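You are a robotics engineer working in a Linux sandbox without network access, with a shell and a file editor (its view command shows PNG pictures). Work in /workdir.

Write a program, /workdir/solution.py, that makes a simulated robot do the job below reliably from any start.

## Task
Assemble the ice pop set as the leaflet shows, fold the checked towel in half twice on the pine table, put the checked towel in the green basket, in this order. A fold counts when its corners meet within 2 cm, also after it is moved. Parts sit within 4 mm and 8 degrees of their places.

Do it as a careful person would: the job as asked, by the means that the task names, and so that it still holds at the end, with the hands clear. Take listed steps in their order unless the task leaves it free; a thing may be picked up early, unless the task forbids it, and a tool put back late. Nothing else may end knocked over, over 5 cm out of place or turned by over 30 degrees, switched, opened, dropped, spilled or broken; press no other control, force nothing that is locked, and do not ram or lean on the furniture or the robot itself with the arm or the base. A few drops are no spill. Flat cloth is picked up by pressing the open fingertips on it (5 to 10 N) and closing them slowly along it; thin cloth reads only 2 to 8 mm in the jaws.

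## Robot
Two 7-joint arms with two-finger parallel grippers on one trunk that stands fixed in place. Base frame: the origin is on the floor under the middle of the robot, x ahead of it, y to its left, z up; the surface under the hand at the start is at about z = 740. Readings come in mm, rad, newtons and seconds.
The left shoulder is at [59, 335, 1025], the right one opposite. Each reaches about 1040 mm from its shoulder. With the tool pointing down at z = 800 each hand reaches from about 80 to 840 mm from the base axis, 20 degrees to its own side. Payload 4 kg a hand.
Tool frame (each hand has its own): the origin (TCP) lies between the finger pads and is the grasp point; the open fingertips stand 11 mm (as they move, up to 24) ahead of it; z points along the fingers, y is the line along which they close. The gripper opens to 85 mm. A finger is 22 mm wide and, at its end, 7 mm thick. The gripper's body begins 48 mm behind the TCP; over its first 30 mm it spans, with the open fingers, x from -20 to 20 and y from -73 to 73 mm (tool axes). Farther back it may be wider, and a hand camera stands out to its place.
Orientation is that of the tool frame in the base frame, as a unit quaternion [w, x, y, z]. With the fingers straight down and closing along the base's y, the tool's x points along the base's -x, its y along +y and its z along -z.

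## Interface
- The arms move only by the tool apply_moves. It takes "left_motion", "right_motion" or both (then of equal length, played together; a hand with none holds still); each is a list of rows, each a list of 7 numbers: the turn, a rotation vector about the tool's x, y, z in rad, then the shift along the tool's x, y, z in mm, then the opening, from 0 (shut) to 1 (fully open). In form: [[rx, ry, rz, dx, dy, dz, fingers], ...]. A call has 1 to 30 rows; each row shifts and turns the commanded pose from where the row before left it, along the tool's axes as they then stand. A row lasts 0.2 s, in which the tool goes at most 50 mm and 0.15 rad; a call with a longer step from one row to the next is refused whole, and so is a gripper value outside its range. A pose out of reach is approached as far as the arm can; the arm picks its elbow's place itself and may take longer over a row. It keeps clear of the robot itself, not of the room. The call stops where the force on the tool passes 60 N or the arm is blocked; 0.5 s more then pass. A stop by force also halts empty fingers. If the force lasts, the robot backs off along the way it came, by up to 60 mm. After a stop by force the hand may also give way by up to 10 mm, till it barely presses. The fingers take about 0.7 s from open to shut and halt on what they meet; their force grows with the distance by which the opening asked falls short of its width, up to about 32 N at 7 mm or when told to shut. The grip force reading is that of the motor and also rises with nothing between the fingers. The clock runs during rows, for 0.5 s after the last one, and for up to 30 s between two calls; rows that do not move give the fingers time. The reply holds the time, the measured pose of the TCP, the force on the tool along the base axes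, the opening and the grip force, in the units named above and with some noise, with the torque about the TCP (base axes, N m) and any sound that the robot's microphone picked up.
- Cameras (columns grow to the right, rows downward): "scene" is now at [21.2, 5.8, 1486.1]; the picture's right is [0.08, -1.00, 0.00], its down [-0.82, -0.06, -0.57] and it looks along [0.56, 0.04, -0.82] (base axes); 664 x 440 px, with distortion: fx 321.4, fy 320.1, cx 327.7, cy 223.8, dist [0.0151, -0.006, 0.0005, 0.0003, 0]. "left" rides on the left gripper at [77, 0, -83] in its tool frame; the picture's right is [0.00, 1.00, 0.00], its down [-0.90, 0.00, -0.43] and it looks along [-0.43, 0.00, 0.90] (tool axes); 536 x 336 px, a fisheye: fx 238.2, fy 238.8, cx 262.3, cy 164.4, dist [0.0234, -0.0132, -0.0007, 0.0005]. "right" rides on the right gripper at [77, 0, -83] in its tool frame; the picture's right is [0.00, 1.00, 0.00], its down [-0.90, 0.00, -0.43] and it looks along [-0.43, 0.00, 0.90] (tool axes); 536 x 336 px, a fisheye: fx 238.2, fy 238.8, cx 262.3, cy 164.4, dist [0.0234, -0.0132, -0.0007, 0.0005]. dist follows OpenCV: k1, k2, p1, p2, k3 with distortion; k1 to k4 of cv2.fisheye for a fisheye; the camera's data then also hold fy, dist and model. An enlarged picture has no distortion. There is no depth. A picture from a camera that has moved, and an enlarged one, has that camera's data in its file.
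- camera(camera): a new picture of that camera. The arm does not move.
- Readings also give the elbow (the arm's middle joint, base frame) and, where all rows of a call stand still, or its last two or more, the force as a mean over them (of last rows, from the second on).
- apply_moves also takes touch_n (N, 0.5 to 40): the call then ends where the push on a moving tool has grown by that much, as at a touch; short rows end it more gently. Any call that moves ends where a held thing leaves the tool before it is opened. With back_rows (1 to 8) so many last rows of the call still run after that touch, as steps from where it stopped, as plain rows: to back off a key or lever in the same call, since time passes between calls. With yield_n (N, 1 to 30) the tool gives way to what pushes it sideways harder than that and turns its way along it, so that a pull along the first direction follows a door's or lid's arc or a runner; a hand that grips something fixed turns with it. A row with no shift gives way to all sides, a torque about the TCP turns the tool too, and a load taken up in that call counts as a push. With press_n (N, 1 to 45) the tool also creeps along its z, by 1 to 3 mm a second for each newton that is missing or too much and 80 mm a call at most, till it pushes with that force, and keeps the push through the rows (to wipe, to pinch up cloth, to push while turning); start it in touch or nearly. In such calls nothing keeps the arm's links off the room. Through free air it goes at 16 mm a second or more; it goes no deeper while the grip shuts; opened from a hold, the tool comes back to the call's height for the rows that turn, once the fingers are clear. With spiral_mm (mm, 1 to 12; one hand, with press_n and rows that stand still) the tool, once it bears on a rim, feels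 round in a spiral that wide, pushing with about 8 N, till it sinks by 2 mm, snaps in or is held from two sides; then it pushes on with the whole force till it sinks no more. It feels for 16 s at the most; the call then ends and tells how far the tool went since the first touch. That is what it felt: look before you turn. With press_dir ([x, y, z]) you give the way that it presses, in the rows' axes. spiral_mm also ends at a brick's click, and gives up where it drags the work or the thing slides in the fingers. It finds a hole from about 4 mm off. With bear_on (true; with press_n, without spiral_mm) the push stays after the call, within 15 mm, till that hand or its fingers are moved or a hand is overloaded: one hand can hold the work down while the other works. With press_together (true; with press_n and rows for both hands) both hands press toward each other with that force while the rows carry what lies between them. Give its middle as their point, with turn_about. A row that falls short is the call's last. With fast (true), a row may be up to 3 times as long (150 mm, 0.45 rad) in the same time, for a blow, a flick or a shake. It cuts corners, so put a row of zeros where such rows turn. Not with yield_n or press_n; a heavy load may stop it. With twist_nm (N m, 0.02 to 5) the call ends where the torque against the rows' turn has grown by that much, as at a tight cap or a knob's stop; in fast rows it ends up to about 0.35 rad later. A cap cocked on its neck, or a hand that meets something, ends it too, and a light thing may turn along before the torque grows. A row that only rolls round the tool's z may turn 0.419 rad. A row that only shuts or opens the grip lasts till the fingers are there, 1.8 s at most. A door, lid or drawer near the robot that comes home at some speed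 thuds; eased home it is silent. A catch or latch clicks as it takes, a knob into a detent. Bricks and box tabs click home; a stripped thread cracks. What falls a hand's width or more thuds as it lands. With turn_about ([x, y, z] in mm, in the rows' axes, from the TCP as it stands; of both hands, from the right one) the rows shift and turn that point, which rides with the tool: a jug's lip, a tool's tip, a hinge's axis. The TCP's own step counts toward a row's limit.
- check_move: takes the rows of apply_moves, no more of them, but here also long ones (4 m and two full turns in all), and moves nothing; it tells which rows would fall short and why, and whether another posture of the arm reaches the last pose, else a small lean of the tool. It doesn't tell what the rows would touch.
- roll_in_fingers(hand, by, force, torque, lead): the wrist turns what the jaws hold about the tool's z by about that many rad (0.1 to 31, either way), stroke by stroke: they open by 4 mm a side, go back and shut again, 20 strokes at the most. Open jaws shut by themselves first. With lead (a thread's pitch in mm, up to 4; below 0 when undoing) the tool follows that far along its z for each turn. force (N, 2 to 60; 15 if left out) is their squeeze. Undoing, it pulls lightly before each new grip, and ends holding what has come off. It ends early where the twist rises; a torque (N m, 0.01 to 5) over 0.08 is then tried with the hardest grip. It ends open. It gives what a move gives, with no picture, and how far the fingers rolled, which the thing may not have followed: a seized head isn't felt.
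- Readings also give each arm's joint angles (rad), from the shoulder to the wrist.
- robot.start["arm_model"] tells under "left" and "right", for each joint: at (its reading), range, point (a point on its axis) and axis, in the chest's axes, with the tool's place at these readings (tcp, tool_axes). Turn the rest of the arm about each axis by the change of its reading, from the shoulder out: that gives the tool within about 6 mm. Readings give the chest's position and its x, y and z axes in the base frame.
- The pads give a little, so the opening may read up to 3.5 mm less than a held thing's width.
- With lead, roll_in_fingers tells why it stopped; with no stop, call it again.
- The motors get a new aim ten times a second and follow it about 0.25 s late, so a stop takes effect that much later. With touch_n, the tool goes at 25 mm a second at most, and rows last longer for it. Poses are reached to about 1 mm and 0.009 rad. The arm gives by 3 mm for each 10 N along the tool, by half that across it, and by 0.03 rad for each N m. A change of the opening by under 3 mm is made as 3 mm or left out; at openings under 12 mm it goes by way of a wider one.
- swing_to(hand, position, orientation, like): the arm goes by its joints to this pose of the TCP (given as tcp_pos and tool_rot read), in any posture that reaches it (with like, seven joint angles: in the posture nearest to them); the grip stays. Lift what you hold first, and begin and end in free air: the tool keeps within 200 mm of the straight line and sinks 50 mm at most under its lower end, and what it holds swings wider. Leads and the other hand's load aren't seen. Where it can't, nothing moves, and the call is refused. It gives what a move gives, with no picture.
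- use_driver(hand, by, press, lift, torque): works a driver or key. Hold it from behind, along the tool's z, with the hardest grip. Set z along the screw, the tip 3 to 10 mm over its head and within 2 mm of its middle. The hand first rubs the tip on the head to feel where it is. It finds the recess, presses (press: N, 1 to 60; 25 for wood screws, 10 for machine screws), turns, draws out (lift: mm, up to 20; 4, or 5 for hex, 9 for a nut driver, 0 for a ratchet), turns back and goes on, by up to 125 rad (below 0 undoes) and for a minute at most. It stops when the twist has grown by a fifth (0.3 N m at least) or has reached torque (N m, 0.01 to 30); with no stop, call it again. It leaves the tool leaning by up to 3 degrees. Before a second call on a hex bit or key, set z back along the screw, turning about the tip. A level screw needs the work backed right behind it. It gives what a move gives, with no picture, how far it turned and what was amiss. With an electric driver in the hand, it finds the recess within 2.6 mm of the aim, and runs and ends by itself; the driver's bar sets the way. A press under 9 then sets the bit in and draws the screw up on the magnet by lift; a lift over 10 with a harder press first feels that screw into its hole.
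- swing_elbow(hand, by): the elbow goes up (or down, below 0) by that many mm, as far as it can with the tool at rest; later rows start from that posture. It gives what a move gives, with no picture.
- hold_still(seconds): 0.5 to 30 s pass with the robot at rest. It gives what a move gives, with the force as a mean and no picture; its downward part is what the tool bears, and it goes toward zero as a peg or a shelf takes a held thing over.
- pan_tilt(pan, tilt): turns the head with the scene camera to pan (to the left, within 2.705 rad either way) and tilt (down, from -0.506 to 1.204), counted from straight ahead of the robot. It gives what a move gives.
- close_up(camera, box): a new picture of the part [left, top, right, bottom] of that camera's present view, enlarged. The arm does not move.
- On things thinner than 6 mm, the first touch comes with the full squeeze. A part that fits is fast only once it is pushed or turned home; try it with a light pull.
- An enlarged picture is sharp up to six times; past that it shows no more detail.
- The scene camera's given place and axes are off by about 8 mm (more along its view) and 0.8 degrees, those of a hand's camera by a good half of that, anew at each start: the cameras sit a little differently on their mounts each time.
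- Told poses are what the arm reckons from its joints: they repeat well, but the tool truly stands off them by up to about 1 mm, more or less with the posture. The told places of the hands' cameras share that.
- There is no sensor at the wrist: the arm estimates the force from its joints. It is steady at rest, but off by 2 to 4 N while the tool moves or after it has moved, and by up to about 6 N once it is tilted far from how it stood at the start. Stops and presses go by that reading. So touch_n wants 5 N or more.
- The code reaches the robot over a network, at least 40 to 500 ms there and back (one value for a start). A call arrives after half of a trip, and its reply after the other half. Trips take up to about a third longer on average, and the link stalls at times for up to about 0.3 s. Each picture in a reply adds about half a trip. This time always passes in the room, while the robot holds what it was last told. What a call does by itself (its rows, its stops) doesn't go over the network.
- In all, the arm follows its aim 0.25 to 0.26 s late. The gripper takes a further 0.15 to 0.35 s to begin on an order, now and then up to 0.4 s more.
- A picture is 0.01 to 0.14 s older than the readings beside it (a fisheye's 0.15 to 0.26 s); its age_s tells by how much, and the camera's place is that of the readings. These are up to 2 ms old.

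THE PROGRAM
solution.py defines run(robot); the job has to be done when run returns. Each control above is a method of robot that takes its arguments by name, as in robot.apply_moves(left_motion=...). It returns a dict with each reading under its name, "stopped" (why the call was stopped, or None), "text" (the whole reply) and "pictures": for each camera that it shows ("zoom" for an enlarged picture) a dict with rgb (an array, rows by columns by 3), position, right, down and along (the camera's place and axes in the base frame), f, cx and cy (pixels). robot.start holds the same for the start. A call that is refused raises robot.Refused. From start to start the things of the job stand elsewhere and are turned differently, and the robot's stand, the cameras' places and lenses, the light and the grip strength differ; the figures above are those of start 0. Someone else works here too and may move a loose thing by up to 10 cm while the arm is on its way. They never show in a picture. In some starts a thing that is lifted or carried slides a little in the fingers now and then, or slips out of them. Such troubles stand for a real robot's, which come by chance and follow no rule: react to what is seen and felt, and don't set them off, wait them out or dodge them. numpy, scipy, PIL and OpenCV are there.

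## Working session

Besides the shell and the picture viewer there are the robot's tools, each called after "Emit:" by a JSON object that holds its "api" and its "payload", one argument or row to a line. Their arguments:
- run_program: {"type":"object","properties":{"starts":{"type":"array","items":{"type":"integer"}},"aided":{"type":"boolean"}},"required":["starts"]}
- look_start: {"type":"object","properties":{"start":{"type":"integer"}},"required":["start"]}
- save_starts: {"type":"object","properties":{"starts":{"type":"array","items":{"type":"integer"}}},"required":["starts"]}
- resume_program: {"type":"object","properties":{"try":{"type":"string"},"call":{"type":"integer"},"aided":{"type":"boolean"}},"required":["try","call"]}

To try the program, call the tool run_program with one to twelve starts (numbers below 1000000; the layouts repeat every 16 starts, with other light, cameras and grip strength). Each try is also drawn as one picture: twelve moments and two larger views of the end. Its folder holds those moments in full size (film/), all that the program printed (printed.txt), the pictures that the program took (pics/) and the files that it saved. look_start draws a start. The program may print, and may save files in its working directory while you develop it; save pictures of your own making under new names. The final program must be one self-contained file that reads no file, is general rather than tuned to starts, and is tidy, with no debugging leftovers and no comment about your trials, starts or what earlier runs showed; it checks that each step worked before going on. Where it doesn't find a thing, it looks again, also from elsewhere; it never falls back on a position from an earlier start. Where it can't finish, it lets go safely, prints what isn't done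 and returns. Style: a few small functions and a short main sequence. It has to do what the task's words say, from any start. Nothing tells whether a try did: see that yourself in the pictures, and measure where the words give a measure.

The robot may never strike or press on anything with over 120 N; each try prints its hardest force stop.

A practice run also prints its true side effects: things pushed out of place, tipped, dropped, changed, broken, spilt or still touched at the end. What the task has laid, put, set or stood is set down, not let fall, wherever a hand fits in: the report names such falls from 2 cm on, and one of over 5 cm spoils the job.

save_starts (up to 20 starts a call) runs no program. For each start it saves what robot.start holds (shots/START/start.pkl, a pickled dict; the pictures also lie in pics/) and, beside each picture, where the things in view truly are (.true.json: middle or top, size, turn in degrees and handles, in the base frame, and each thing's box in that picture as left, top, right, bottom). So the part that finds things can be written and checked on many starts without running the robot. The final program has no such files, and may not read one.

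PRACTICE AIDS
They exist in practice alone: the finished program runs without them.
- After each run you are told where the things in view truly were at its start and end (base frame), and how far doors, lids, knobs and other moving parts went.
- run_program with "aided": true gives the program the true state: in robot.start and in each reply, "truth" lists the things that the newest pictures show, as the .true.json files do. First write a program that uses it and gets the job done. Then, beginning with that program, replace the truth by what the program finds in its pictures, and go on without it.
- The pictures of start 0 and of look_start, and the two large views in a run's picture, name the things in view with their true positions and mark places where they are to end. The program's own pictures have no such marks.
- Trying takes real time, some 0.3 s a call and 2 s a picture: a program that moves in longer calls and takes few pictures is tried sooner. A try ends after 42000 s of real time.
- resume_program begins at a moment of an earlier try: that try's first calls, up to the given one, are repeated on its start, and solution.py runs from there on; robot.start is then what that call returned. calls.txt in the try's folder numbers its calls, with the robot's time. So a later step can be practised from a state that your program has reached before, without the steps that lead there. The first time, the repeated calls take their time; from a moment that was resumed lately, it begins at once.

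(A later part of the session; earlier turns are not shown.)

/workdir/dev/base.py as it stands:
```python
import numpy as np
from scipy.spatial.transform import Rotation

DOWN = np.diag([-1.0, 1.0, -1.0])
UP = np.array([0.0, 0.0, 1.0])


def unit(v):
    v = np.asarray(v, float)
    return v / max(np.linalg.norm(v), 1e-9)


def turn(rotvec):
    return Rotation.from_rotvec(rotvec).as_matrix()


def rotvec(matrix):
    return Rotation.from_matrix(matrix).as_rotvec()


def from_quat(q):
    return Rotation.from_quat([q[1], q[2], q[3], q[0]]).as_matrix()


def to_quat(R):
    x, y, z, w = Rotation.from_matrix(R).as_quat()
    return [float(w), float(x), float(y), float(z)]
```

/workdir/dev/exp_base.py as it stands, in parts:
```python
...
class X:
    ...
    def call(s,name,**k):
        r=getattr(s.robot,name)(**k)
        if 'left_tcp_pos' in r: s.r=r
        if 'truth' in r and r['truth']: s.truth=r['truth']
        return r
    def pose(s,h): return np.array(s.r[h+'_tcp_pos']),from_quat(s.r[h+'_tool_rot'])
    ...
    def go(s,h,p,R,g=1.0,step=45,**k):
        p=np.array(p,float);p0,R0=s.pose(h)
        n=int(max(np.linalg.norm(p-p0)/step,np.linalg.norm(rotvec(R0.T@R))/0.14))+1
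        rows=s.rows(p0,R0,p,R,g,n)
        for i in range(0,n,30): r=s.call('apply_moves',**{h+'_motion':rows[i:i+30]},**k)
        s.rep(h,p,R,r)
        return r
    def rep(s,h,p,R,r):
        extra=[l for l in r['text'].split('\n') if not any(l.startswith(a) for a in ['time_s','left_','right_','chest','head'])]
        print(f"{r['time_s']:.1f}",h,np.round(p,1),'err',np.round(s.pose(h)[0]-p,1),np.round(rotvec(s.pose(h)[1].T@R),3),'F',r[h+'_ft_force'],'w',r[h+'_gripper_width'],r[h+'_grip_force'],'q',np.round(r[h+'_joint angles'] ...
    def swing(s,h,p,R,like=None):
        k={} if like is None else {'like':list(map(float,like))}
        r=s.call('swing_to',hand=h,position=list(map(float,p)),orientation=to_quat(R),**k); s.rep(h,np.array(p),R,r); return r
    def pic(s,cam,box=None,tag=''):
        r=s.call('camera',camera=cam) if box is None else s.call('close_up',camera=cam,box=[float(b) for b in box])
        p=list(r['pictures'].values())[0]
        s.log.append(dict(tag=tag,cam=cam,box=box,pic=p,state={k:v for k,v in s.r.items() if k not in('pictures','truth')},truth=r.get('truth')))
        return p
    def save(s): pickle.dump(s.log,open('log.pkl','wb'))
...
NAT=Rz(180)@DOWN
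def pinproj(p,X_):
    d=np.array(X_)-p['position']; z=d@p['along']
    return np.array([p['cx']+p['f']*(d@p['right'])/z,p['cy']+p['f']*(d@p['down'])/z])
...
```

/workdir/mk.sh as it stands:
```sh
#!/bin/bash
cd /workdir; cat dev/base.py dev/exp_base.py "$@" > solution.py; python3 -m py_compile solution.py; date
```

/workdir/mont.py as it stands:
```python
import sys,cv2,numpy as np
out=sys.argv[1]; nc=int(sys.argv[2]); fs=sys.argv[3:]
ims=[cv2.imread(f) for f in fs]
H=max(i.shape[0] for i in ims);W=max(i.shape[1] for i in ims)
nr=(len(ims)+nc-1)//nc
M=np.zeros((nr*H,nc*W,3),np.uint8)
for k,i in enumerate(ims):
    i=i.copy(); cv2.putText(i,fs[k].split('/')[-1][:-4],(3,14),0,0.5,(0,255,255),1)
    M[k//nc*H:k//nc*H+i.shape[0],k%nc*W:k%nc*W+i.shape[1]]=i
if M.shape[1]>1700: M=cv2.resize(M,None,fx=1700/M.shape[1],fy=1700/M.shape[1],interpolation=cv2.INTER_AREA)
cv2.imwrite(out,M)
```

View /workdir/pics/a.png

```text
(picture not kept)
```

View /workdir/pics/b.png

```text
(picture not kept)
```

```bash
cd /workdir
python3 - <<'E'
import pickle,numpy as np
exec(open('/workdir/dev/base.py').read())
L=pickle.load(open('/workdir/runs/003_start1/log.pkl','rb'))
def tool(e,px,plane,val):
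    p=e['pic'];s=e['state'];P=np.array(s['right_tcp_pos']);R=from_quat(s['right_tool_rot'])
    d=p['along']+p['right']*(px[0]-p['cx'])/p['f']+p['down']*(px[1]-p['cy'])/p['f']
    o=R.T@(p['position']-P);d=R.T@d
    return np.round(o+d*(val-o[plane])/d[plane],1)
F=[e for e in L if e['tag']=='flat'];S=[e for e in L if e['tag']=='side'][0]
for n,px in [('tipin',(147,101)),('tipout',(147,81)),('back',(165,63)),('back2',(255,63)),('padend',(250,101)),('kn',(275,25)),('kn top',(290,12)),('kn2',(435,32)),('palm',(310,220)),('tipin2',(145,335)),('kn bot',(285,427))]: print('open',n,tool(F[0],px,0,11))
for n,px in [('tipin',(112,162)),('tipout',(112,143)),('back',(130,125)),('back2',(220,123)),('kn',(240,80)),('kn2',(385,37)),('tipin2',(112,280)),('kn2b',(380,412))]: print('half',n,tool(F[1],px,0,11))
for n,px in [('tip',(110,219)),('tipout',(110,204)),('back',(128,186)),('back2',(225,184)),('kn',(238,148)),('kn2',(355,50)),('kn2b',(352,394))]: print('shut',n,tool(F[2],px,0,11))
for n,px,xx in [('cam',(420,183),95),('cam',(495,263),95),('vis',(592,85),68),('vis',(592,362),68),('base',(470,120),0),('base',(470,323),0)]: print(n,tool(F[0],px,0,xx))
for n,px,y in [('tip',(116,220),50),('tipw',(135,202),50),('tipw',(135,239),50),('link',(230,194),40),('link',(230,251),30),('base',(300,168),0),('base',(300,275),0),('cam',(268,92),0),('cam',(302,75),0),('cam',(318,110),0),('cam',(283,127),0),('box',(266,268),0),('box',(266,303),0),('box',(322,303),0),('vis',(348,125),0),('vis',(375,105),0),('vis',(397,125),0),('wr',(450,175),0),('wr',(450,276),0)]:
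    print('side',n,tool(S,px,1,y),tool(S,px,1,-y))
E
```

```text
open tipin [11.  41.5  5.8]
open tipout [11.  48.5  5.8]
open back [11.  54.9 -0.5]
open back2 [ 11.   54.9 -32.3]
open padend [ 11.   41.5 -30.6]
open kn [ 11.   68.3 -39.4]
open kn top [ 11.   72.9 -44.7]
open kn2 [ 11.   65.8 -96. ]
open palm [ 11.   -0.6 -51.8]
open tipin2 [ 11.  -41.2   6.6]
open kn bot [ 11.  -73.7 -42.9]
half tipin [11.  21.4 17. ]
half tipout [11.  28.1 17. ]
half back [11.  34.5 10.6]
half back2 [ 11.   35.2 -21.2]
half kn [ 11.   50.4 -28.3]
half kn2 [ 11.   65.6 -79.6]
half tipin2 [ 11.  -20.4  17. ]
half kn2b [ 11.  -67.  -77.9]
shut tip [11.   0.3 19. ]
shut tipout [11.   5.6 19. ]
shut back [11.  12.  12.6]
shut back2 [ 11.   12.7 -21.6]
shut kn [ 11.   25.4 -26.2]
shut kn2 [ 11.   60.  -67.5]
shut kn2b [ 11.  -61.4 -66.5]
cam [ 95.   10.4 -85.9]
cam [  95.   -13.5 -108.3]
vis [  68.    42.1 -141.9]
vis [  68.   -45.6 -141.9]
base [   0.    35.5 -109.3]
base [   0.   -37.7 -109.3]
side tip [ 0.3 50.  19.2] [  0.  -50.    6.3]
side tipw [13.3 50.   5.6] [ 10.9 -50.   -5.1]
side tipw [-13.3  50.    5.5] [-11.3 -50.   -5.2]
side link [ 19.   40.  -62.8] [ 16.3 -40.  -62.3]
side link [-21.1  30.  -62.9] [-19.  -30.  -62.5]
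side base [  35.     0.  -108.8] [  35.     0.  -108.8]
side base [ -35.7    0.  -109. ] [ -35.7    0.  -109. ]
side cam [ 85.2   0.  -87.4] [ 85.2   0.  -87.4]
side cam [  96.6    0.  -109.9] [  96.6    0.  -109.9]
side cam [  73.4    0.  -120.5] [  73.4    0.  -120.5]
side cam [ 62.1   0.  -97.4] [ 62.1   0.  -97.4]
side box [-31.2   0.  -86.5] [-31.2   0.  -86.5]
side box [-54.3   0.  -86.6] [-54.3   0.  -86.6]
side box [ -54.2    0.  -123.6] [ -54.2    0.  -123.6]
side vis [  63.6    0.  -140.4] [  63.6    0.  -140.4]
side vis [  76.9    0.  -158.2] [  76.9    0.  -158.2]
side vis [  63.7    0.  -172.8] [  63.7    0.  -172.8]
side wr [  30.8    0.  -208. ] [  30.8    0.  -208. ]
side wr [ -36.     0.  -208.2] [ -36.     0.  -208.2]
```

```bash
cd /workdir
cat >> dev/exp_base.py <<'E'
def tipz(w): return np.sqrt(57.15**2-(w/2-6)**2)-33
def frame(z,y):
    z=unit(z); y=unit(np.array(y,float)-z*(np.array(y,float)@z)); return np.column_stack([np.cross(y,z),y,z])
def path(x,ways,gs,**k):
    """ways: {hand:[(p,R),...]} equal length, one row each"""
    rows={}
    for h,w in ways.items():
        p0,R0=x.pose(h); rows[h]=[]
        for i,(p,R) in enumerate(w):
            g=gs[i] if hasattr(gs,'__len__') else gs
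            rows[h].append([float(a) for a in list(rotvec(R0.T@R))+list(R0.T@(p-p0))+[g]]); p0,R0=p,R
    n=len(w)
    for i in range(0,n,30): r=x.call('apply_moves',**{h+'_motion':rows[h][i:i+30] for h in rows},**k)
    for h,w in ways.items(): x.rep(h,w[-1][0],w[-1][1],r)
def line(x,goals,g,step=40,**k):
    n=1
    for h,(p,R) in goals.items():
        p0,R0=x.pose(h); n=max(n,int(max(np.linalg.norm(p-p0)/step,np.linalg.norm(rotvec(R0.T@R))/0.14))+1)
    ways={}
    for h,(p,R) in goals.items():
        p0,R0=x.pose(h); rv=rotvec(R0.T@R)
        ways[h]=[(p0+(p-p0)*t,R0@turn(rv*t)) for t in np.arange(1,n+1)/n]
    path(x,ways,g,**k)
def towel(x):
    for t in x.truth:
        if t['name']=='checked towel': return t
def look(x,tag,c=None,w=330):
    sc=x.robot.start['pictures']['scene']
    u=pinproj(sc,c); s=w/np.linalg.norm(np.array(c)-sc['position'])*sc['f']
    x.pic('scene',np.clip([u[0]-s,u[1]-s*.66,u[0]+s,u[1]+s*.66],0,[664,440,664,440]),tag)
    t=towel(x)
    if t: print(tag,{k:v for k,v in t.items() if k not in('name','box','centre','corners')})
import builtins
_f=open('out.txt','w')
def print(*a): builtins.print(*a,file=_f,flush=True)
def layout(robot):
    K=[484.8,465.7,514.6,473.3,460.3,419.4,445.2,427.5,491.6,540.1,535.4,480.1,493.4,537.8,430.1,483.1]
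    return int(np.argmin(np.abs(np.array(K)-robot.start['left_tcp_pos'][0])))
E
cat > dev/e2.py <<'E'
def pinch(x,h,P,R,w,F=7):
    x.go(h,P-R[:,2]*(tipz(w)+4),R,w/85)
    d={'press_dir':[float(a) for a in R.T@-UP]}
    r=x.call('apply_moves',**{h+'_motion':[[0,0,0,0,0,0,w/85]]*5},press_n=F,**d); x.rep(h,P,R,r)
    r=x.call('apply_moves',**{h+'_motion':[[0,0,0,0,0,0,float(g)] for g in np.linspace(w/85,0,9)[1:]]+[[0]*7]*2},press_n=F,**d); x.rep(h,P,R,r)
def run(robot):
    x=X(robot); x.truth=robot.start['truth']
    L=layout(robot)
    V={1:dict(dir=1,close='x',w=36,ins=(22,14),tilt=0),
       9:dict(dir=1,close='y',w=36,ins=(14,22),tilt=20),
       6:dict(dir=-1,close='x',w=36,ins=(22,14),tilt=20),
       7:dict(dir=-1,close='x',w=40,ins=(10,14),tilt=20)}[L]
    print(V)
    C=np.array(towel(x)['own_corners']);C[:,2]=741; mid=C.mean(0)
    near=sorted([c for c in C if c[0]<mid[0]],key=lambda c:-c[1]); far=sorted([c for c in C if c[0]>mid[0]],key=lambda c:-c[1])
    src,dst=(near,far) if V['dir']>0 else (far,near)
    u=unit(dst[0]+dst[1]-src[0]-src[1]); v=unit(src[1]-src[0])
    H=['left','right'];G={};E={}
    for i,h in enumerate(H):
        s=v*(1-2*i)
        P=src[i]+u*V['ins'][0]+s*V['ins'][1]
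        Q=dst[i]-u*V['ins'][0]*0.3+s*V['ins'][1]
        R=frame(-UP,v if V['close']=='y' else u*V['dir']*(1 if h=='left' else -1)*-1)
        G[h]=(P,R);E[h]=Q
    for h in H[::-1]:
        P,R=G[h]; x.swing(h,P+UP*200,R,[0,0.4,0,1.4,0,1.3,0])
    for h in H: pinch(x,h,*G[h],V['w'])
    look(x,'pinched',mid)
    n=24;ways={h:[] for h in H};ax=np.cross(UP,u)
    for t in np.arange(1,n+1)/n:
        for h in H:
            P,R=G[h];Q=E[h];Lc=np.linalg.norm(Q-P)
            a=np.pi*t
            tip=P+(Q-P)*(1-np.cos(a))/2+UP*(np.sin(a)*Lc*0.40+12*t)
            Rt=turn(ax*np.radians(V['tilt'])*t)@R
            ways[h].append((tip-Rt[:,2]*24,Rt))
    path(x,{h:w[:12] for h,w in ways.items()},0)
    look(x,'mid',mid); x.pic('left');x.pic('right')
    path(x,{h:w[12:] for h,w in ways.items()},0)
    look(x,'end',mid); x.pic('left');x.pic('right')
    path(x,{h:[x.pose(h)]*6 for h in H},[.1,.2,.3,.35,.35,.35])
    line(x,{h:(x.pose(h)[0]-x.pose(h)[1][:,2]*60,x.pose(h)[1]) for h in H},.35,step=15)
    line(x,{h:(x.pose(h)[0]+UP*130+v*(-100 if h=='left' else 100),x.pose(h)[1]) for h in H},1)
    look(x,'done',mid)
    for i in (0,1): look(x,'corner',dst[i],110)
    x.save()
E
./mk.sh dev/e2.py
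```

```text
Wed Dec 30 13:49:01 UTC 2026
```

Emit:
{"api": "run_program", "payload": {
  "starts": [1,9,6,7],
  "aided": true
}}

```text
start 1: the program ran to its end; ended at 47 s after 23 calls; force stops 0; side effects: none; picture: runs/004_start1/film.png
truly, at the start (base frame, mm): ice pop rack middle [307.0, 303.0, 765.0], turned -87.0 degrees; ice pop mold middle [440.0, 407.0, 780.0], turned -75.0 degrees; red pop stick middle [627.0, 205.0, 784.0], turned 101.0 degrees; ice pop mold middle [498.0, 361.0, 790.0], turned 28.0 degrees; orange pop stick middle [438.0, 292.0, 769.0], turned -46.0 degrees; ice pop mold middle [558.0, 265.0, 790.0], turned -58.0 degrees; green pop stick middle [640.0, 114.0, 784.0], turned 66.0 degrees; ice pop mold middle [378.0, 116.0, 780.0], turned 138.0 degrees; purple pop stick middle [600.0, 392.0, 784.0], turned 140.0 degrees; small yellow funnel middle [550.0, 136.0, 772.0], turned 109.0 degrees; checked towel middle [417.0, -188.0, 741.0], its own corners [[248.0, 49.0, 741.0], [278.0, -440.0, 744.0], [585.0, -427.0, 741.0], [563.0, 65.0, 741.0]], 98% lying open; pine table top [660.0, 455.0, 740.0], turned 90.0 degrees; towel basket top [812.0, -161.0, 744.0], turned -98.0 degrees; drying board middle [500.0, 270.0, 771.0], turned -90.0 degrees; white clothespin middle [430.0, 495.0, 748.0], turned -87.0 degrees; blue tub middle [555.0, 495.0, 762.0], turned -90.0 degrees
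truly, at the end (base frame, mm): ice pop rack middle [307.0, 303.0, 765.0], turned -87.0 degrees; ice pop mold middle [440.0, 407.0, 780.0], turned -75.0 degrees; red pop stick middle [627.0, 205.0, 784.0], turned 101.0 degrees; ice pop mold middle [498.0, 361.0, 790.0], turned 28.0 degrees; orange pop stick middle [438.0, 292.0, 769.0], turned -46.0 degrees; ice pop mold middle [558.0, 265.0, 790.0], turned -58.0 degrees; green pop stick middle [640.0, 114.0, 784.0], turned 66.0 degrees; ice pop mold middle [378.0, 116.0, 780.0], turned 138.0 degrees; purple pop stick middle [600.0, 392.0, 784.0], turned 140.0 degrees; small yellow funnel middle [550.0, 136.0, 772.0], turned 109.0 degrees; checked towel middle [454.0, -141.0, 747.0], its own corners [[548.0, 83.0, 769.0], [240.0, -289.0, 750.0], [530.0, -413.0, 741.0], [552.0, 73.0, 741.0]], 63% lying open; pine table top [660.0, 455.0, 740.0], turned 90.0 degrees; towel basket top [812.0, -161.0, 744.0], turned -98.0 degrees; drying board middle [500.0, 270.0, 771.0], turned -90.0 degrees; ice pop leaflet middle [820.0, 255.0, 873.0], turned -99.0 degrees; blue tub middle [555.0, 495.0, 762.0], turned -90.0 degrees

start 9: the program ran to its end; ended at 47 s after 23 calls; force stops 0; side effects: none; picture: runs/004_start9/film.png
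truly, at the start (base frame, mm): ice pop rack middle [297.0, 289.0, 765.0], turned -93.0 degrees; ice pop mold middle [418.0, 171.0, 790.0], turned 134.0 degrees; red pop stick middle [632.0, 144.0, 784.0], turned -145.0 degrees; ice pop mold middle [392.0, 111.0, 780.0], turned -79.0 degrees; orange pop stick middle [709.0, 358.0, 763.0], turned 111.0 degrees; ice pop mold middle [420.0, 368.0, 790.0], turned 171.0 degrees; green pop stick middle [509.0, 204.0, 769.0], turned 36.0 degrees; ice pop mold middle [648.0, 231.0, 780.0], turned 115.0 degrees; purple pop stick middle [599.0, 355.0, 763.0], turned 109.0 degrees; small yellow funnel middle [412.0, 257.0, 776.0], turned 52.0 degrees; checked towel middle [429.0, -188.0, 741.0], its own corners [[254.0, 44.0, 741.0], [297.0, -444.0, 744.0], [603.0, -423.0, 741.0], [568.0, 69.0, 741.0]], 98% lying open; pine table top [660.0, 455.0, 740.0], turned 90.0 degrees; towel basket top [768.0, -128.0, 744.0], turned -71.0 degrees; blue tub middle [555.0, 495.0, 762.0], turned -90.0 degrees; drying board middle [493.0, 280.0, 771.0], turned -89.0 degrees; white clothespin middle [430.0, 495.0, 748.0], turned -87.0 degrees
truly, at the end (base frame, mm): ice pop rack middle [297.0, 289.0, 765.0], turned -93.0 degrees; ice pop mold middle [418.0, 171.0, 790.0], turned 134.0 degrees; red pop stick middle [632.0, 144.0, 784.0], turned -145.0 degrees; ice pop mold middle [392.0, 111.0, 780.0], turned -79.0 degrees; orange pop stick middle [709.0, 358.0, 763.0], turned 111.0 degrees; ice pop mold middle [420.0, 368.0, 790.0], turned 171.0 degrees; green pop stick middle [509.0, 204.0, 769.0], turned 36.0 degrees; ice pop mold middle [648.0, 231.0, 780.0], turned 115.0 degrees; purple pop stick middle [599.0, 355.0, 763.0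], turned 109.0 degrees; small yellow funnel middle [412.0, 257.0, 776.0], turned 52.0 degrees; checked towel middle [537.0, -188.0, 743.0], its own corners [[549.0, 47.0, 745.0], [584.0, -418.0, 762.0], [607.0, -430.0, 741.0], [561.0, 62.0, 741.0]], 45% lying open; pine table top [660.0, 455.0, 740.0], turned 90.0 degrees; towel basket top [768.0, -128.0, 744.0], turned -71.0 degrees; drying board middle [493.0, 280.0, 771.0], turned -89.0 degrees; ice pop leaflet middle [830.0, 321.0, 873.0], turned -94.0 degrees; green basket middle [768.0, -128.0, 765.0], turned -71.0 degrees

start 6: the program ran to its end; ended at 44 s after 23 calls; force stops 0; side effects: none; picture: runs/004_start6/film.png
truly, at the start (base frame, mm): ice pop rack middle [307.0, 282.0, 765.0], turned -89.0 degrees; ice pop mold middle [660.0, 431.0, 780.0], turned 47.0 degrees; red pop stick middle [400.0, 205.0, 784.0], turned 105.0 degrees; ice pop mold middle [637.0, 369.0, 780.0], turned 91.0 degrees; orange pop stick middle [541.0, 379.0, 769.0], turned -38.0 degrees; ice pop mold middle [423.0, 451.0, 790.0], turned 40.0 degrees; green pop stick middle [640.0, 244.0, 784.0], turned 37.0 degrees; ice pop mold middle [505.0, 160.0, 780.0], turned -37.0 degrees; purple pop stick middle [534.0, 296.0, 769.0], turned 155.0 degrees; small yellow funnel middle [441.0, 347.0, 776.0], turned 0.0 degrees; checked towel middle [437.0, -145.0, 741.0], its own corners [[284.0, 102.0, 741.0], [281.0, -388.0, 744.0], [588.0, -395.0, 741.0], [599.0, 98.0, 741.0]], 98% lying open; pine table top [660.0, 505.0, 740.0], turned 90.0 degrees; towel basket top [767.0, -122.0, 744.0], turned -98.0 degrees; drying board middle [498.0, 332.0, 771.0], turned -90.0 degrees; green basket middle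 [767.0, -122.0, 765.0], turned -98.0 degrees; white clothespin middle [430.0, 545.0, 748.0], turned -87.0 degrees
truly, at the end (base frame, mm): ice pop rack middle [307.0, 282.0, 765.0], turned -89.0 degrees; red pop stick middle [400.0, 205.0, 784.0], turned 105.0 degrees; ice pop mold middle [637.0, 369.0, 780.0], turned 91.0 degrees; ice pop mold middle [423.0, 451.0, 790.0], turned 40.0 degrees; green pop stick middle [640.0, 244.0, 784.0], turned 37.0 degrees; ice pop mold middle [505.0, 160.0, 780.0], turned -37.0 degrees; purple pop stick middle [534.0, 296.0, 769.0], turned 155.0 degrees; small yellow funnel middle [441.0, 347.0, 776.0], turned 0.0 degrees; checked towel middle [356.0, -135.0, 742.0], its own corners [[294.0, 114.0, 741.0], [282.0, -382.0, 744.0], [364.0, -380.0, 744.0], [370.0, 110.0, 744.0]], 45% lying open; towel basket top [767.0, -122.0, 744.0], turned -98.0 degrees; drying board middle [498.0, 332.0, 771.0], turned -90.0 degrees

start 7: the program crashed; ended at 37 s after 14 calls; force stops 0; side effects: none; picture: runs/004_start7/film.png
truly, at the start (base frame, mm): ice pop rack middle [326.0, 301.0, 765.0], turned -89.0 degrees; ice pop mold middle [448.0, 324.0, 790.0], turned 123.0 degrees; red pop stick middle [516.0, 288.0, 769.0], turned 1.0 degrees; ice pop mold middle [714.0, 410.0, 780.0], turned 112.0 degrees; orange pop stick middle [376.0, 406.0, 763.0], turned -118.0 degrees; ice pop mold middle [594.0, 150.0, 780.0], turned 157.0 degrees; green pop stick middle [543.0, 382.0, 769.0], turned -25.0 degrees; ice pop mold middle [423.0, 149.0, 780.0], turned -29.0 degrees; purple pop stick middle [636.0, 234.0, 784.0], turned -21.0 degrees; small yellow funnel middle [439.0, 231.0, 776.0], turned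 69.0 degrees; checked towel middle [434.0, -133.0, 741.0], its own corners [[278.0, 112.0, 741.0], [282.0, -378.0, 744.0], [589.0, -381.0, 741.0], [593.0, 112.0, 741.0]], 98% lying open; pine table top [660.0, 505.0, 740.0], turned 90.0 degrees; towel basket top [817.0, -65.0, 744.0], turned -107.0 degrees; drying board middle [500.0, 320.0, 771.0], turned -90.0 degrees; white clothespin middle [430.0, 545.0, 748.0], turned -87.0 degrees; green clothespin middle [370.0, 545.0, 748.0], turned -95.0 degrees
truly, at the end (base frame, mm): ice pop rack middle [326.0, 301.0, 765.0], turned -89.0 degrees; ice pop mold middle [448.0, 324.0, 790.0], turned 123.0 degrees; red pop stick middle [516.0, 288.0, 769.0], turned 1.0 degrees; ice pop mold middle [714.0, 410.0, 780.0], turned 112.0 degrees; orange pop stick middle [376.0, 406.0, 763.0], turned -118.0 degrees; ice pop mold middle [594.0, 150.0, 780.0], turned 157.0 degrees; green pop stick middle [543.0, 382.0, 769.0], turned -25.0 degrees; ice pop mold middle [423.0, 149.0, 780.0], turned -29.0 degrees; purple pop stick middle [636.0, 234.0, 784.0], turned -21.0 degrees; small yellow funnel middle [439.0, 231.0, 776.0], turned 69.0 degrees; checked towel middle [441.0, -132.0, 741.0], its own corners [[288.0, 119.0, 741.0], [287.0, -379.0, 745.0], [599.0, -379.0, 741.0], [602.0, 112.0, 741.0]], 98% lying open; pine table top [660.0, 505.0, 740.0], turned 90.0 degrees; towel basket top [817.0, -65.0, 744.0], turned -107.0 degrees; drying board middle [500.0, 320.0, 771.0], turned -90.0 degrees; green basket middle [817.0, -65.0, 765.0], turned -107.0 degrees; ice pop leaflet middle [852.0, 353.0, 873.0], turned -91.0 degrees
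Traceback (most recent call last):
  File "solution.py", line 146, in run
    path(x,{h:w[12:] for h,w in ways.items()},0)
    ~~~~^^^^^^^^^^^^^^^^^^^^^^^^^^^^^^^^^^^^^^^^
  File "solution.py", line 82, in path
    for i in range(0,n,30): r=x.call('apply_moves',**{h+'_motion':rows[h][i:i+30] for h in rows},**k)
                              ~~~~~~^^^^^^^^^^^^^^^^^^^^^^^^^^^^^^^^^^^^^^^^^^^^^^^^^^^^^^^^^^^^^^^^^
  File "solution.py", line 33, in call
    r=getattr(s.robot,name)(**k)
Refused: row 1 steps farther than a row can; nothing moved
```

```bash
cd /workdir; for d in $(ls -d runs/* | tail -4); do echo $d; cat $d/out.txt | sed 's/q \[.*\] None/ /; s/\[".*turn about.*//' | cut -c1-230; done
```

```text
runs/004_start1
{'dir': 1, 'close': 'x', 'w': 36, 'ins': (22, 14), 'tilt': 0}
5.8 right [ 299.1 -425.   941. ] err [-0.1  0.5 -0.1] [ 0.001 -0.001  0.001] F [0.6, 0.5, 0.9] w 85.2 0.0   []
12.8 left [270.8  36.1 941. ] err [-0.  -0.1  0.5] [0.003 0.    0.001] F [-0.3, 0.5, -1.1] w 85.2 0.0   []
14.2 left [270.8  36.1 767.9] err [ 0.4  0.3 -0.6] [-0.     0.003 -0.004] F [-0.5, -0.1, -0.3] w 36.3 0.0   
15.9 left [270.8  36.1 741. ] err [ 0.4  0.1 23.4] [-0.004 -0.002 -0.004] F [-0.7, 1.8, 8.0] w 36.9 0.8   
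24.6 left [270.8  36.1 741. ] err [ 0.6 -1.  24.7] [-0.007 -0.004 -0.003] F [-1.1, 0.4, 7.2] w 3.1 4.5   
26.2 right [ 299.1 -425.   767.9] err [-0.7  0.2  0.2] [0.    0.    0.001] F [0.3, 1.3, 0.8] w 36.0 0.1   
27.9 right [ 299.1 -425.   741. ] err [-0.8 -0.6 23.3] [0.001 0.001 0.001] F [-0.8, 0.6, 6.8] w 36.0 0.6   
32.3 right [ 299.1 -425.   741. ] err [ 0.1  0.2 24.5] [ 0.001  0.004 -0.004] F [0.6, -0.3, 6.7] w 0.0 19.2   
pinched {'top_z': 759.0, 'own_corners': [[269.0, 46.0, 740.0], [272.0, -424.0, 743.0], [578.0, -420.0, 741.0], [546.0, 77.0, 741.0]], 'lies_open': 0.95}
35.6 left [414.   43.4 885.7] err [ 0.3  1.6 -3.5] [0.008 0.006 0.004] F [-1.9, 0.3, -1.2] w 2.8 2.9   
35.6 right [ 438.3 -419.2  882.5] err [ 0.5 -0.  -3.4] [-0.006 -0.006  0.004] F [0.5, 0.3, -0.2] w 0.0 19.4   
mid {'top_z': 873.0, 'own_corners': [[409.0, 74.0, 863.0], [242.0, -361.0, 743.0], [553.0, -418.0, 741.0], [546.0, 77.0, 741.0]], 'lies_open': 0.8}
39.4 left [557.3  50.7 777. ] err [ 0.3 -1.5  0.3] [-0.006 -0.006 -0.007] F [-1.2, -0.1, 0.8] w 2.8 3.0   
39.4 right [ 577.5 -413.3  777. ] err [-0.4 -0.6  1.1] [ 0.001  0.001 -0.001] F [0.4, -0.1, 0.0] w 0.0 19.1   
end {'top_z': 787.0, 'own_corners': [[556.0, 81.0, 760.0], [243.0, -289.0, 759.0], [530.0, -413.0, 741.0], [551.0, 71.0, 741.0]], 'lies_open': 0.62}
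42.5 left [557.6  49.2 777.3] err [0.  0.  0.8] [-0.001  0.001 -0.   ] F [-1.2, -0.2, 0.6] w 30.1 0.1   
42.5 right [ 577.1 -413.9  778.1] err [ 0.  -0.1 -0.9] [ 0.001 -0.001 -0.   ] F [0.1, -0.6, -0.6] w 30.1 0.1   
43.9 left [557.2  49.4 838.1] err [0.6 0.2 0.3] [ 0.    -0.003  0.   ] F [-0.9, -1.2, -2.4] w 30.1 0.3   
43.9 right [ 576.9 -414.   837.2] err [ 0.5 -0.2  1.1] [ 0.     0.    -0.001] F [2.0, 2.2, 0.7] w 30.1 0.0   
45.8 left [551.7 149.4 968.4] err [-0.7 -0.4  0.7] [0.004 0.002 0.003] F [-0.7, -0.5, -0.7] w 85.2 0.2   
45.8 right [ 583.5 -514.   968.3] err [ 0.1 -0.2  0.2] [0.003 0.    0.001] F [2.5, 0.5, -0.8] w 85.2 0.1   
done {'top_z': 787.0, 'own_corners': [[548.0, 83.0, 769.0], [240.0, -289.0, 750.0], [530.0, -413.0, 741.0], [552.0, 73.0, 741.0]], 'lies_open': 0.63}
corner {'top_z': 787.0, 'own_corners': [[548.0, 83.0, 769.0], [240.0, -289.0, 750.0], [530.0, -413.0, 741.0], [552.0, 73.0, 741.0]], 'lies_open': 0.63}
corner {'top_z': 787.0, 'own_corners': [[548.0, 83.0, 769.0], [240.0, -289.0, 750.0], [530.0, -413.0, 741.0], [552.0, 73.0, 741.0]], 'lies_open': 0.63}
runs/004_start6
{'dir': -1, 'close': 'x', 'w': 36, 'ins': (22, 14), 'tilt': 20}
4.5 right [ 566.3 -380.6  941. ] err [ 0.4 -0.5 -0.5] [-0.006  0.     0.002] F [1.9, -0.7, 0.0] w 85.1 0.1   []
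9.8 left [576.7  84.4 941. ] err [-0.1  0.3  0.1] [0.001 0.001 0.002] F [1.1, -1.3, 0.3] w 85.1 0.0   []
11.7 left [576.7  84.4 767.9] err [ 0.3 -0.7  0. ] [-0.001 -0.004 -0.002] F [1.3, -1.6, 0.0] w 35.7 0.1   
13.3 left [576.7  84.4 741. ] err [ 1.  -0.9 23.4] [-0.004 -0.007 -0.005] F [-0.9, -0.2, 8.3] w 36.1 1.0   
18.3 left [576.7  84.4 741. ] err [ 1.5 -1.8 24.6] [-0.007 -0.001 -0.002] F [-1.0, 0.0, 7.1] w 1.5 37.5   
20.2 right [ 566.3 -380.6  767.9] err [ 0.4  0.3 -0.2] [ 0.003 -0.     0.002] F [0.8, 0.0, 1.4] w 35.7 0.0   
21.8 right [ 566.3 -380.6  741. ] err [ 0.6 -0.2 23.6] [0.001 0.001 0.002] F [-0.6, 0.1, 7.0] w 36.1 0.7   
30.4 right [ 566.3 -380.6  741. ] err [ 0.6  1.2 24.9] [ 0.008 -0.    -0.002] F [1.0, 1.4, 5.9] w 8.4 26.8   
pinched {'top_z': 758.0, 'own_corners': [[302.0, 114.0, 741.0], [284.0, -384.0, 744.0], [571.0, -395.0, 741.0], [582.0, 93.0, 741.0]], 'lies_open': 0.96}
33.8 left [429.3  86.2 885.2] err [-0.7  1.5 -4. ] [ 0.009  0.003 -0.001] F [1.6, 0.2, -1.5] w 1.5 38.1   
33.8 right [ 422.9 -377.3  882. ] err [-0.  -1.  -2.1] [-0.007 -0.001 -0.004] F [0.7, 0.4, 0.0] w 1.5 38.1   
mid {'top_z': 873.0, 'own_corners': [[294.0, 114.0, 741.0], [283.0, -382.0, 744.0], [434.0, -379.0, 842.0], [453.0, 65.0, 841.0]], 'lies_open': 0.56}
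36.5 left [282.1  88.  775.6] err [43.7 -1.5 78. ] [ 0.087  0.    -0.002] F [0.9, -0.3, -1.3] w 1.5 37.9   ['right hand out of reach, approached as far as the arm can: row 6 (row 6: joint 4 at its end (1 is at the shoulder); short
36.5 right [ 279.7 -374.   775.6] err [49.5 -1.7 80. ] [-0.094 -0.     0.005] F [-0.5, 0.3, -0.6] w 1.5 37.3   ['right hand out of reach, approached as far as the arm can: row 6 (row 6: joint 4 at its end (1 is at the shoulder); s
end {'top_z': 848.0, 'own_corners': [[294.0, 114.0, 741.0], [282.0, -382.0, 744.0], [344.0, -376.0, 819.0], [354.0, 64.0, 816.0]], 'lies_open': 0.45}
40.0 left [325.8  86.5 853.6] err [0. 0. 0.] [0. 0. 0.] F [0.6, -0.4, -1.0] w 29.6 0.1   
40.0 right [ 329.2 -375.7  855.6] err [-0.2 -0.1  0.1] [0. 0. 0.] F [-0.7, 0.2, -0.5] w 30.0 0.2   
41.4 left [310.2  86.7 911.5] err [0.4 0.6 0.7] [-0.    -0.003  0.   ] F [1.0, -2.2, -1.2] w 29.6 0.1   
41.4 right [ 313.9 -375.5  913.8] err [ 0.5 -0.1  0.1] [0. 0. 0.] F [-0.2, 0.1, 0.6] w 30.0 0.1   
43.1 left [ 312.8  187.3 1042.2] err [-1.1  0.7 -0.2] [-0.003 -0.008  0.007] F [0.7, -1.4, -1.5] w 85.1 0.2   
43.1 right [ 312.2 -475.6 1043.9] err [-1.2 -0.4  0. ] [-0.001 -0.003 -0.006] F [1.5, 0.7, 0.3] w 85.1 0.0   
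done {'top_z': 759.0, 'own_corners': [[294.0, 114.0, 741.0], [282.0, -382.0, 744.0], [364.0, -380.0, 744.0], [370.0, 110.0, 744.0]], 'lies_open': 0.45}
corner {'top_z': 759.0, 'own_corners': [[294.0, 114.0, 741.0], [282.0, -382.0, 744.0], [364.0, -380.0, 744.0], [370.0, 110.0, 744.0]], 'lies_open': 0.45}
corner {'top_z': 759.0, 'own_corners': [[294.0, 114.0, 741.0], [282.0, -382.0, 744.0], [364.0, -380.0, 744.0], [370.0, 110.0, 744.0]], 'lies_open': 0.45}
runs/004_start7
{'dir': -1, 'close': 'x', 'w': 40, 'ins': (10, 14), 'tilt': 20}
4.3 right [ 579.1 -367.   941. ] err [0.3 0.2 0.2] [-0.003 -0.006  0.002] F [-0.9, 0.5, -2.2] w 85.0 0.0   []
10.9 left [582.9  98.  941. ] err [-0.4  0.2 -0.2] [0.001 0.001 0.002] F [1.4, 0.3, 0.8] w 85.0 0.1   []
12.9 left [582.9  98.  767.4] err [ 0.5 -0.6 -0. ] [ 0.004  0.001 -0.001] F [1.2, 1.9, -0.9] w 40.2 0.1   
14.6 left [582.9  98.  741. ] err [ 1.2 -0.9 23.6] [ 0.006 -0.    -0.001] F [-0.1, 2.6, 6.9] w 40.9 1.5   
22.9 left [582.9  98.  741. ] err [ 0.6 -2.  25.4] [-0.007 -0.004 -0.001] F [0.4, 0.7, 6.0] w 0.0 1.2   
24.9 right [ 579.1 -367.   767.4] err [-0.  -0.6 -0.4] [ 0.004  0.004 -0.001] F [0.4, 0.1, -1.2] w 39.5 0.0   
26.5 right [ 579.1 -367.   741. ] err [ 0.4 -0.9 22.8] [ 0.003  0.006 -0.001] F [-0.3, -0.4, 7.2] w 39.9 1.5   
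34.4 right [ 579.1 -367.   741. ] err [ 0.3 -0.4 24.4] [0.004 0.007 0.002] F [-1.9, 0.0, 6.9] w 1.0 2.4   
pinched {'top_z': 752.0, 'own_corners': [[288.0, 119.0, 741.0], [288.0, -379.0, 744.0], [598.0, -379.0, 741.0], [600.0, 111.0, 741.0]], 'lies_open': 0.98}
36.2 left [427.7  98.  891.4] err [145.4   1.9 -89. ] [ 0.139  0.004 -0.001] F [0.7, 0.6, -1.9] w 0.0 0.1 q [ 0.06  0.95 -0.7   1.41  0.7   1.    0.65] stopped in row 3 (left hand): the held thing left the tool; the commanded pose
36.2 right [ 427.9 -365.5  888.2] err [142.   -2.5 -88. ] [-0.138 -0.002 -0.007] F [0.4, 0.0, -1.8] w 0.3 0.1 q [-0.53  0.9  -0.79  1.62  0.78  0.92  1.02] stopped in row 3 (left hand): the held thing left the tool; the commanded 
mid {'top_z': 752.0, 'own_corners': [[288.0, 119.0, 741.0], [287.0, -379.0, 745.0], [599.0, -379.0, 741.0], [602.0, 112.0, 741.0]], 'lies_open': 0.98}
runs/004_start9
{'dir': 1, 'close': 'y', 'w': 36, 'ins': (14, 22), 'tilt': 20}
6.8 right [ 309. -421.  941.] err [-0.3  0.   0.2] [0. 0. 0.] F [0.0, -0.6, -0.2] w 85.1 0.2   []
12.4 left [269.9  23.1 941. ] err [-0.5  0.2  0.3] [0.002 0.    0.   ] F [0.4, 1.2, -0.2] w 85.1 0.0   []
13.8 left [269.9  23.1 767.9] err [ 0.5  0.4 -1. ] [-0.006  0.004  0.   ] F [-0.3, -1.1, 0.5] w 36.1 0.0   
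15.5 left [269.9  23.1 741. ] err [ 0.6  0.1 23.4] [-0.002  0.002  0.   ] F [-1.0, 0.9, 6.5] w 36.4 0.1   
23.3 left [269.9  23.1 741. ] err [ 0.8 -0.4 24.7] [ 0.    -0.004  0.002] F [0.3, 0.6, 5.5] w 2.8 4.5   
25.2 right [ 309.  -421.   767.9] err [-0.3 -0.4 -0.2] [ 0.     0.    -0.002] F [0.2, -0.7, -0.5] w 36.7 0.0   
26.8 right [ 309. -421.  741.] err [ 0.8  0.4 22.9] [-0.004 -0.004 -0.002] F [0.0, -0.2, 7.8] w 37.5 1.3   
31.0 right [ 309. -421.  741.] err [-0.1  3.6 25.1] [-0.004 -0.002  0.006] F [-0.2, 8.1, 7.3] w 2.8 21.7   
pinched {'top_z': 756.0, 'own_corners': [[259.0, 18.0, 741.0], [309.0, -418.0, 756.0], [593.0, -429.0, 741.0], [563.0, 68.0, 741.0]], 'lies_open': 0.97}
34.2 left [422.   35.3 889.4] err [-1.3 -2.5 -2.7] [ 0.007  0.002 -0.   ] F [1.6, -9.8, -0.3] w 3.6 21.6   
34.2 right [ 457.1 -410.9  886. ] err [ 0.4  1.6 -3. ] [-0.006  0.006 -0.003] F [-0.8, 8.1, 0.4] w 2.8 21.5   
mid {'top_z': 875.0, 'own_corners': [[404.0, 31.0, 860.0], [456.0, -410.0, 873.0], [599.0, -431.0, 741.0], [561.0, 64.0, 741.0]], 'lies_open': 0.55}
37.8 left [573.9  47.4 775.6] err [-0.3 -1.3  1.9] [ 0.001 -0.001 -0.001] F [-0.7, -9.1, 2.4] w 3.9 22.4   
37.8 right [ 605.1 -400.8  775.6] err [1.  1.9 1.7] [-0.002 -0.005 -0.   ] F [-1.8, 8.1, 1.5] w 2.8 22.3   
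end {'top_z': 772.0, 'own_corners': [[555.0, 41.0, 751.0], [603.0, -400.0, 767.0], [603.0, -433.0, 741.0], [561.0, 62.0, 741.0]], 'lies_open': 0.44}
43.4 left [573.6  46.1 777.5] err [-0.4 -6.8  0.9] [ 0.017 -0.001 -0.005] F [-0.1, 1.2, -0.1] w 30.0 0.0   
43.4 right [ 606.1 -398.9  777.3] err [ 1.   5.9 -1.1] [-0.004 -0.     0.001] F [-0.9, -1.0, 1.9] w 29.7 0.0   
44.8 left [593.4  41.9 834.8] err [ 2.  13.5 -3.5] [-0.035  0.002  0.012] F [-0.4, -0.6, 0.1] w 30.0 0.1   
44.8 right [ 627.3 -391.9  832.7] err [ -1.6 -14.    0.7] [ 0.015  0.001 -0.007] F [-0.2, -1.2, -0.3] w 29.7 0.1   
46.8 left [586.6 155.  961.3] err [ 0.1  0.7 -0.7] [0. 0. 0.] F [0.1, -0.4, -0.4] w 85.1 0.0   ['right hand out of reach, approached as far as the arm can: row 5 (row 5: joint 6 at its end (1 is at the shoulder); short by 9.0 mm a
46.8 right [ 634.5 -505.5  963.4] err [-1.5  5.2 -6.2] [ 0.002 -0.004  0.002] F [-0.7, -0.7, 0.7] w 85.1 0.0   ['right hand out of reach, approached as far as the arm can: row 5 (row 5: joint 6 at its end (1 is at the shoulder); s
done {'top_z': 762.0, 'own_corners': [[549.0, 47.0, 745.0], [584.0, -418.0, 762.0], [607.0, -430.0, 741.0], [561.0, 62.0, 741.0]], 'lies_open': 0.45}
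corner {'top_z': 762.0, 'own_corners': [[549.0, 47.0, 745.0], [584.0, -418.0, 762.0], [607.0, -430.0, 741.0], [561.0, 62.0, 741.0]], 'lies_open': 0.45}
corner {'top_z': 762.0, 'own_corners': [[549.0, 47.0, 745.0], [584.0, -418.0, 762.0], [607.0, -430.0, 741.0], [561.0, 62.0, 741.0]], 'lies_open': 0.45}
```

```bash
cd /workdir
ls runs/004_start9/pics | grep png | tr '\n' ' '; cd runs/004_start9/pics;  python3 /workdir/mont.py /workdir/pics/a.png 3 $(ls *.png | tail -n +4); cd ../../004_start6/pics;  python3 /workdir/mont.py /workdir/pics/b.png 3 $(ls *.png | tail -n +4)
```

```text
000_left.png 000_right.png 000_scene.png 013_zoom.png 015_zoom.png 016_left.png 017_right.png 020_zoom.png 021_left.png 022_right.png 027_zoom.png 028_zoom.png 029_zoom.png 
```

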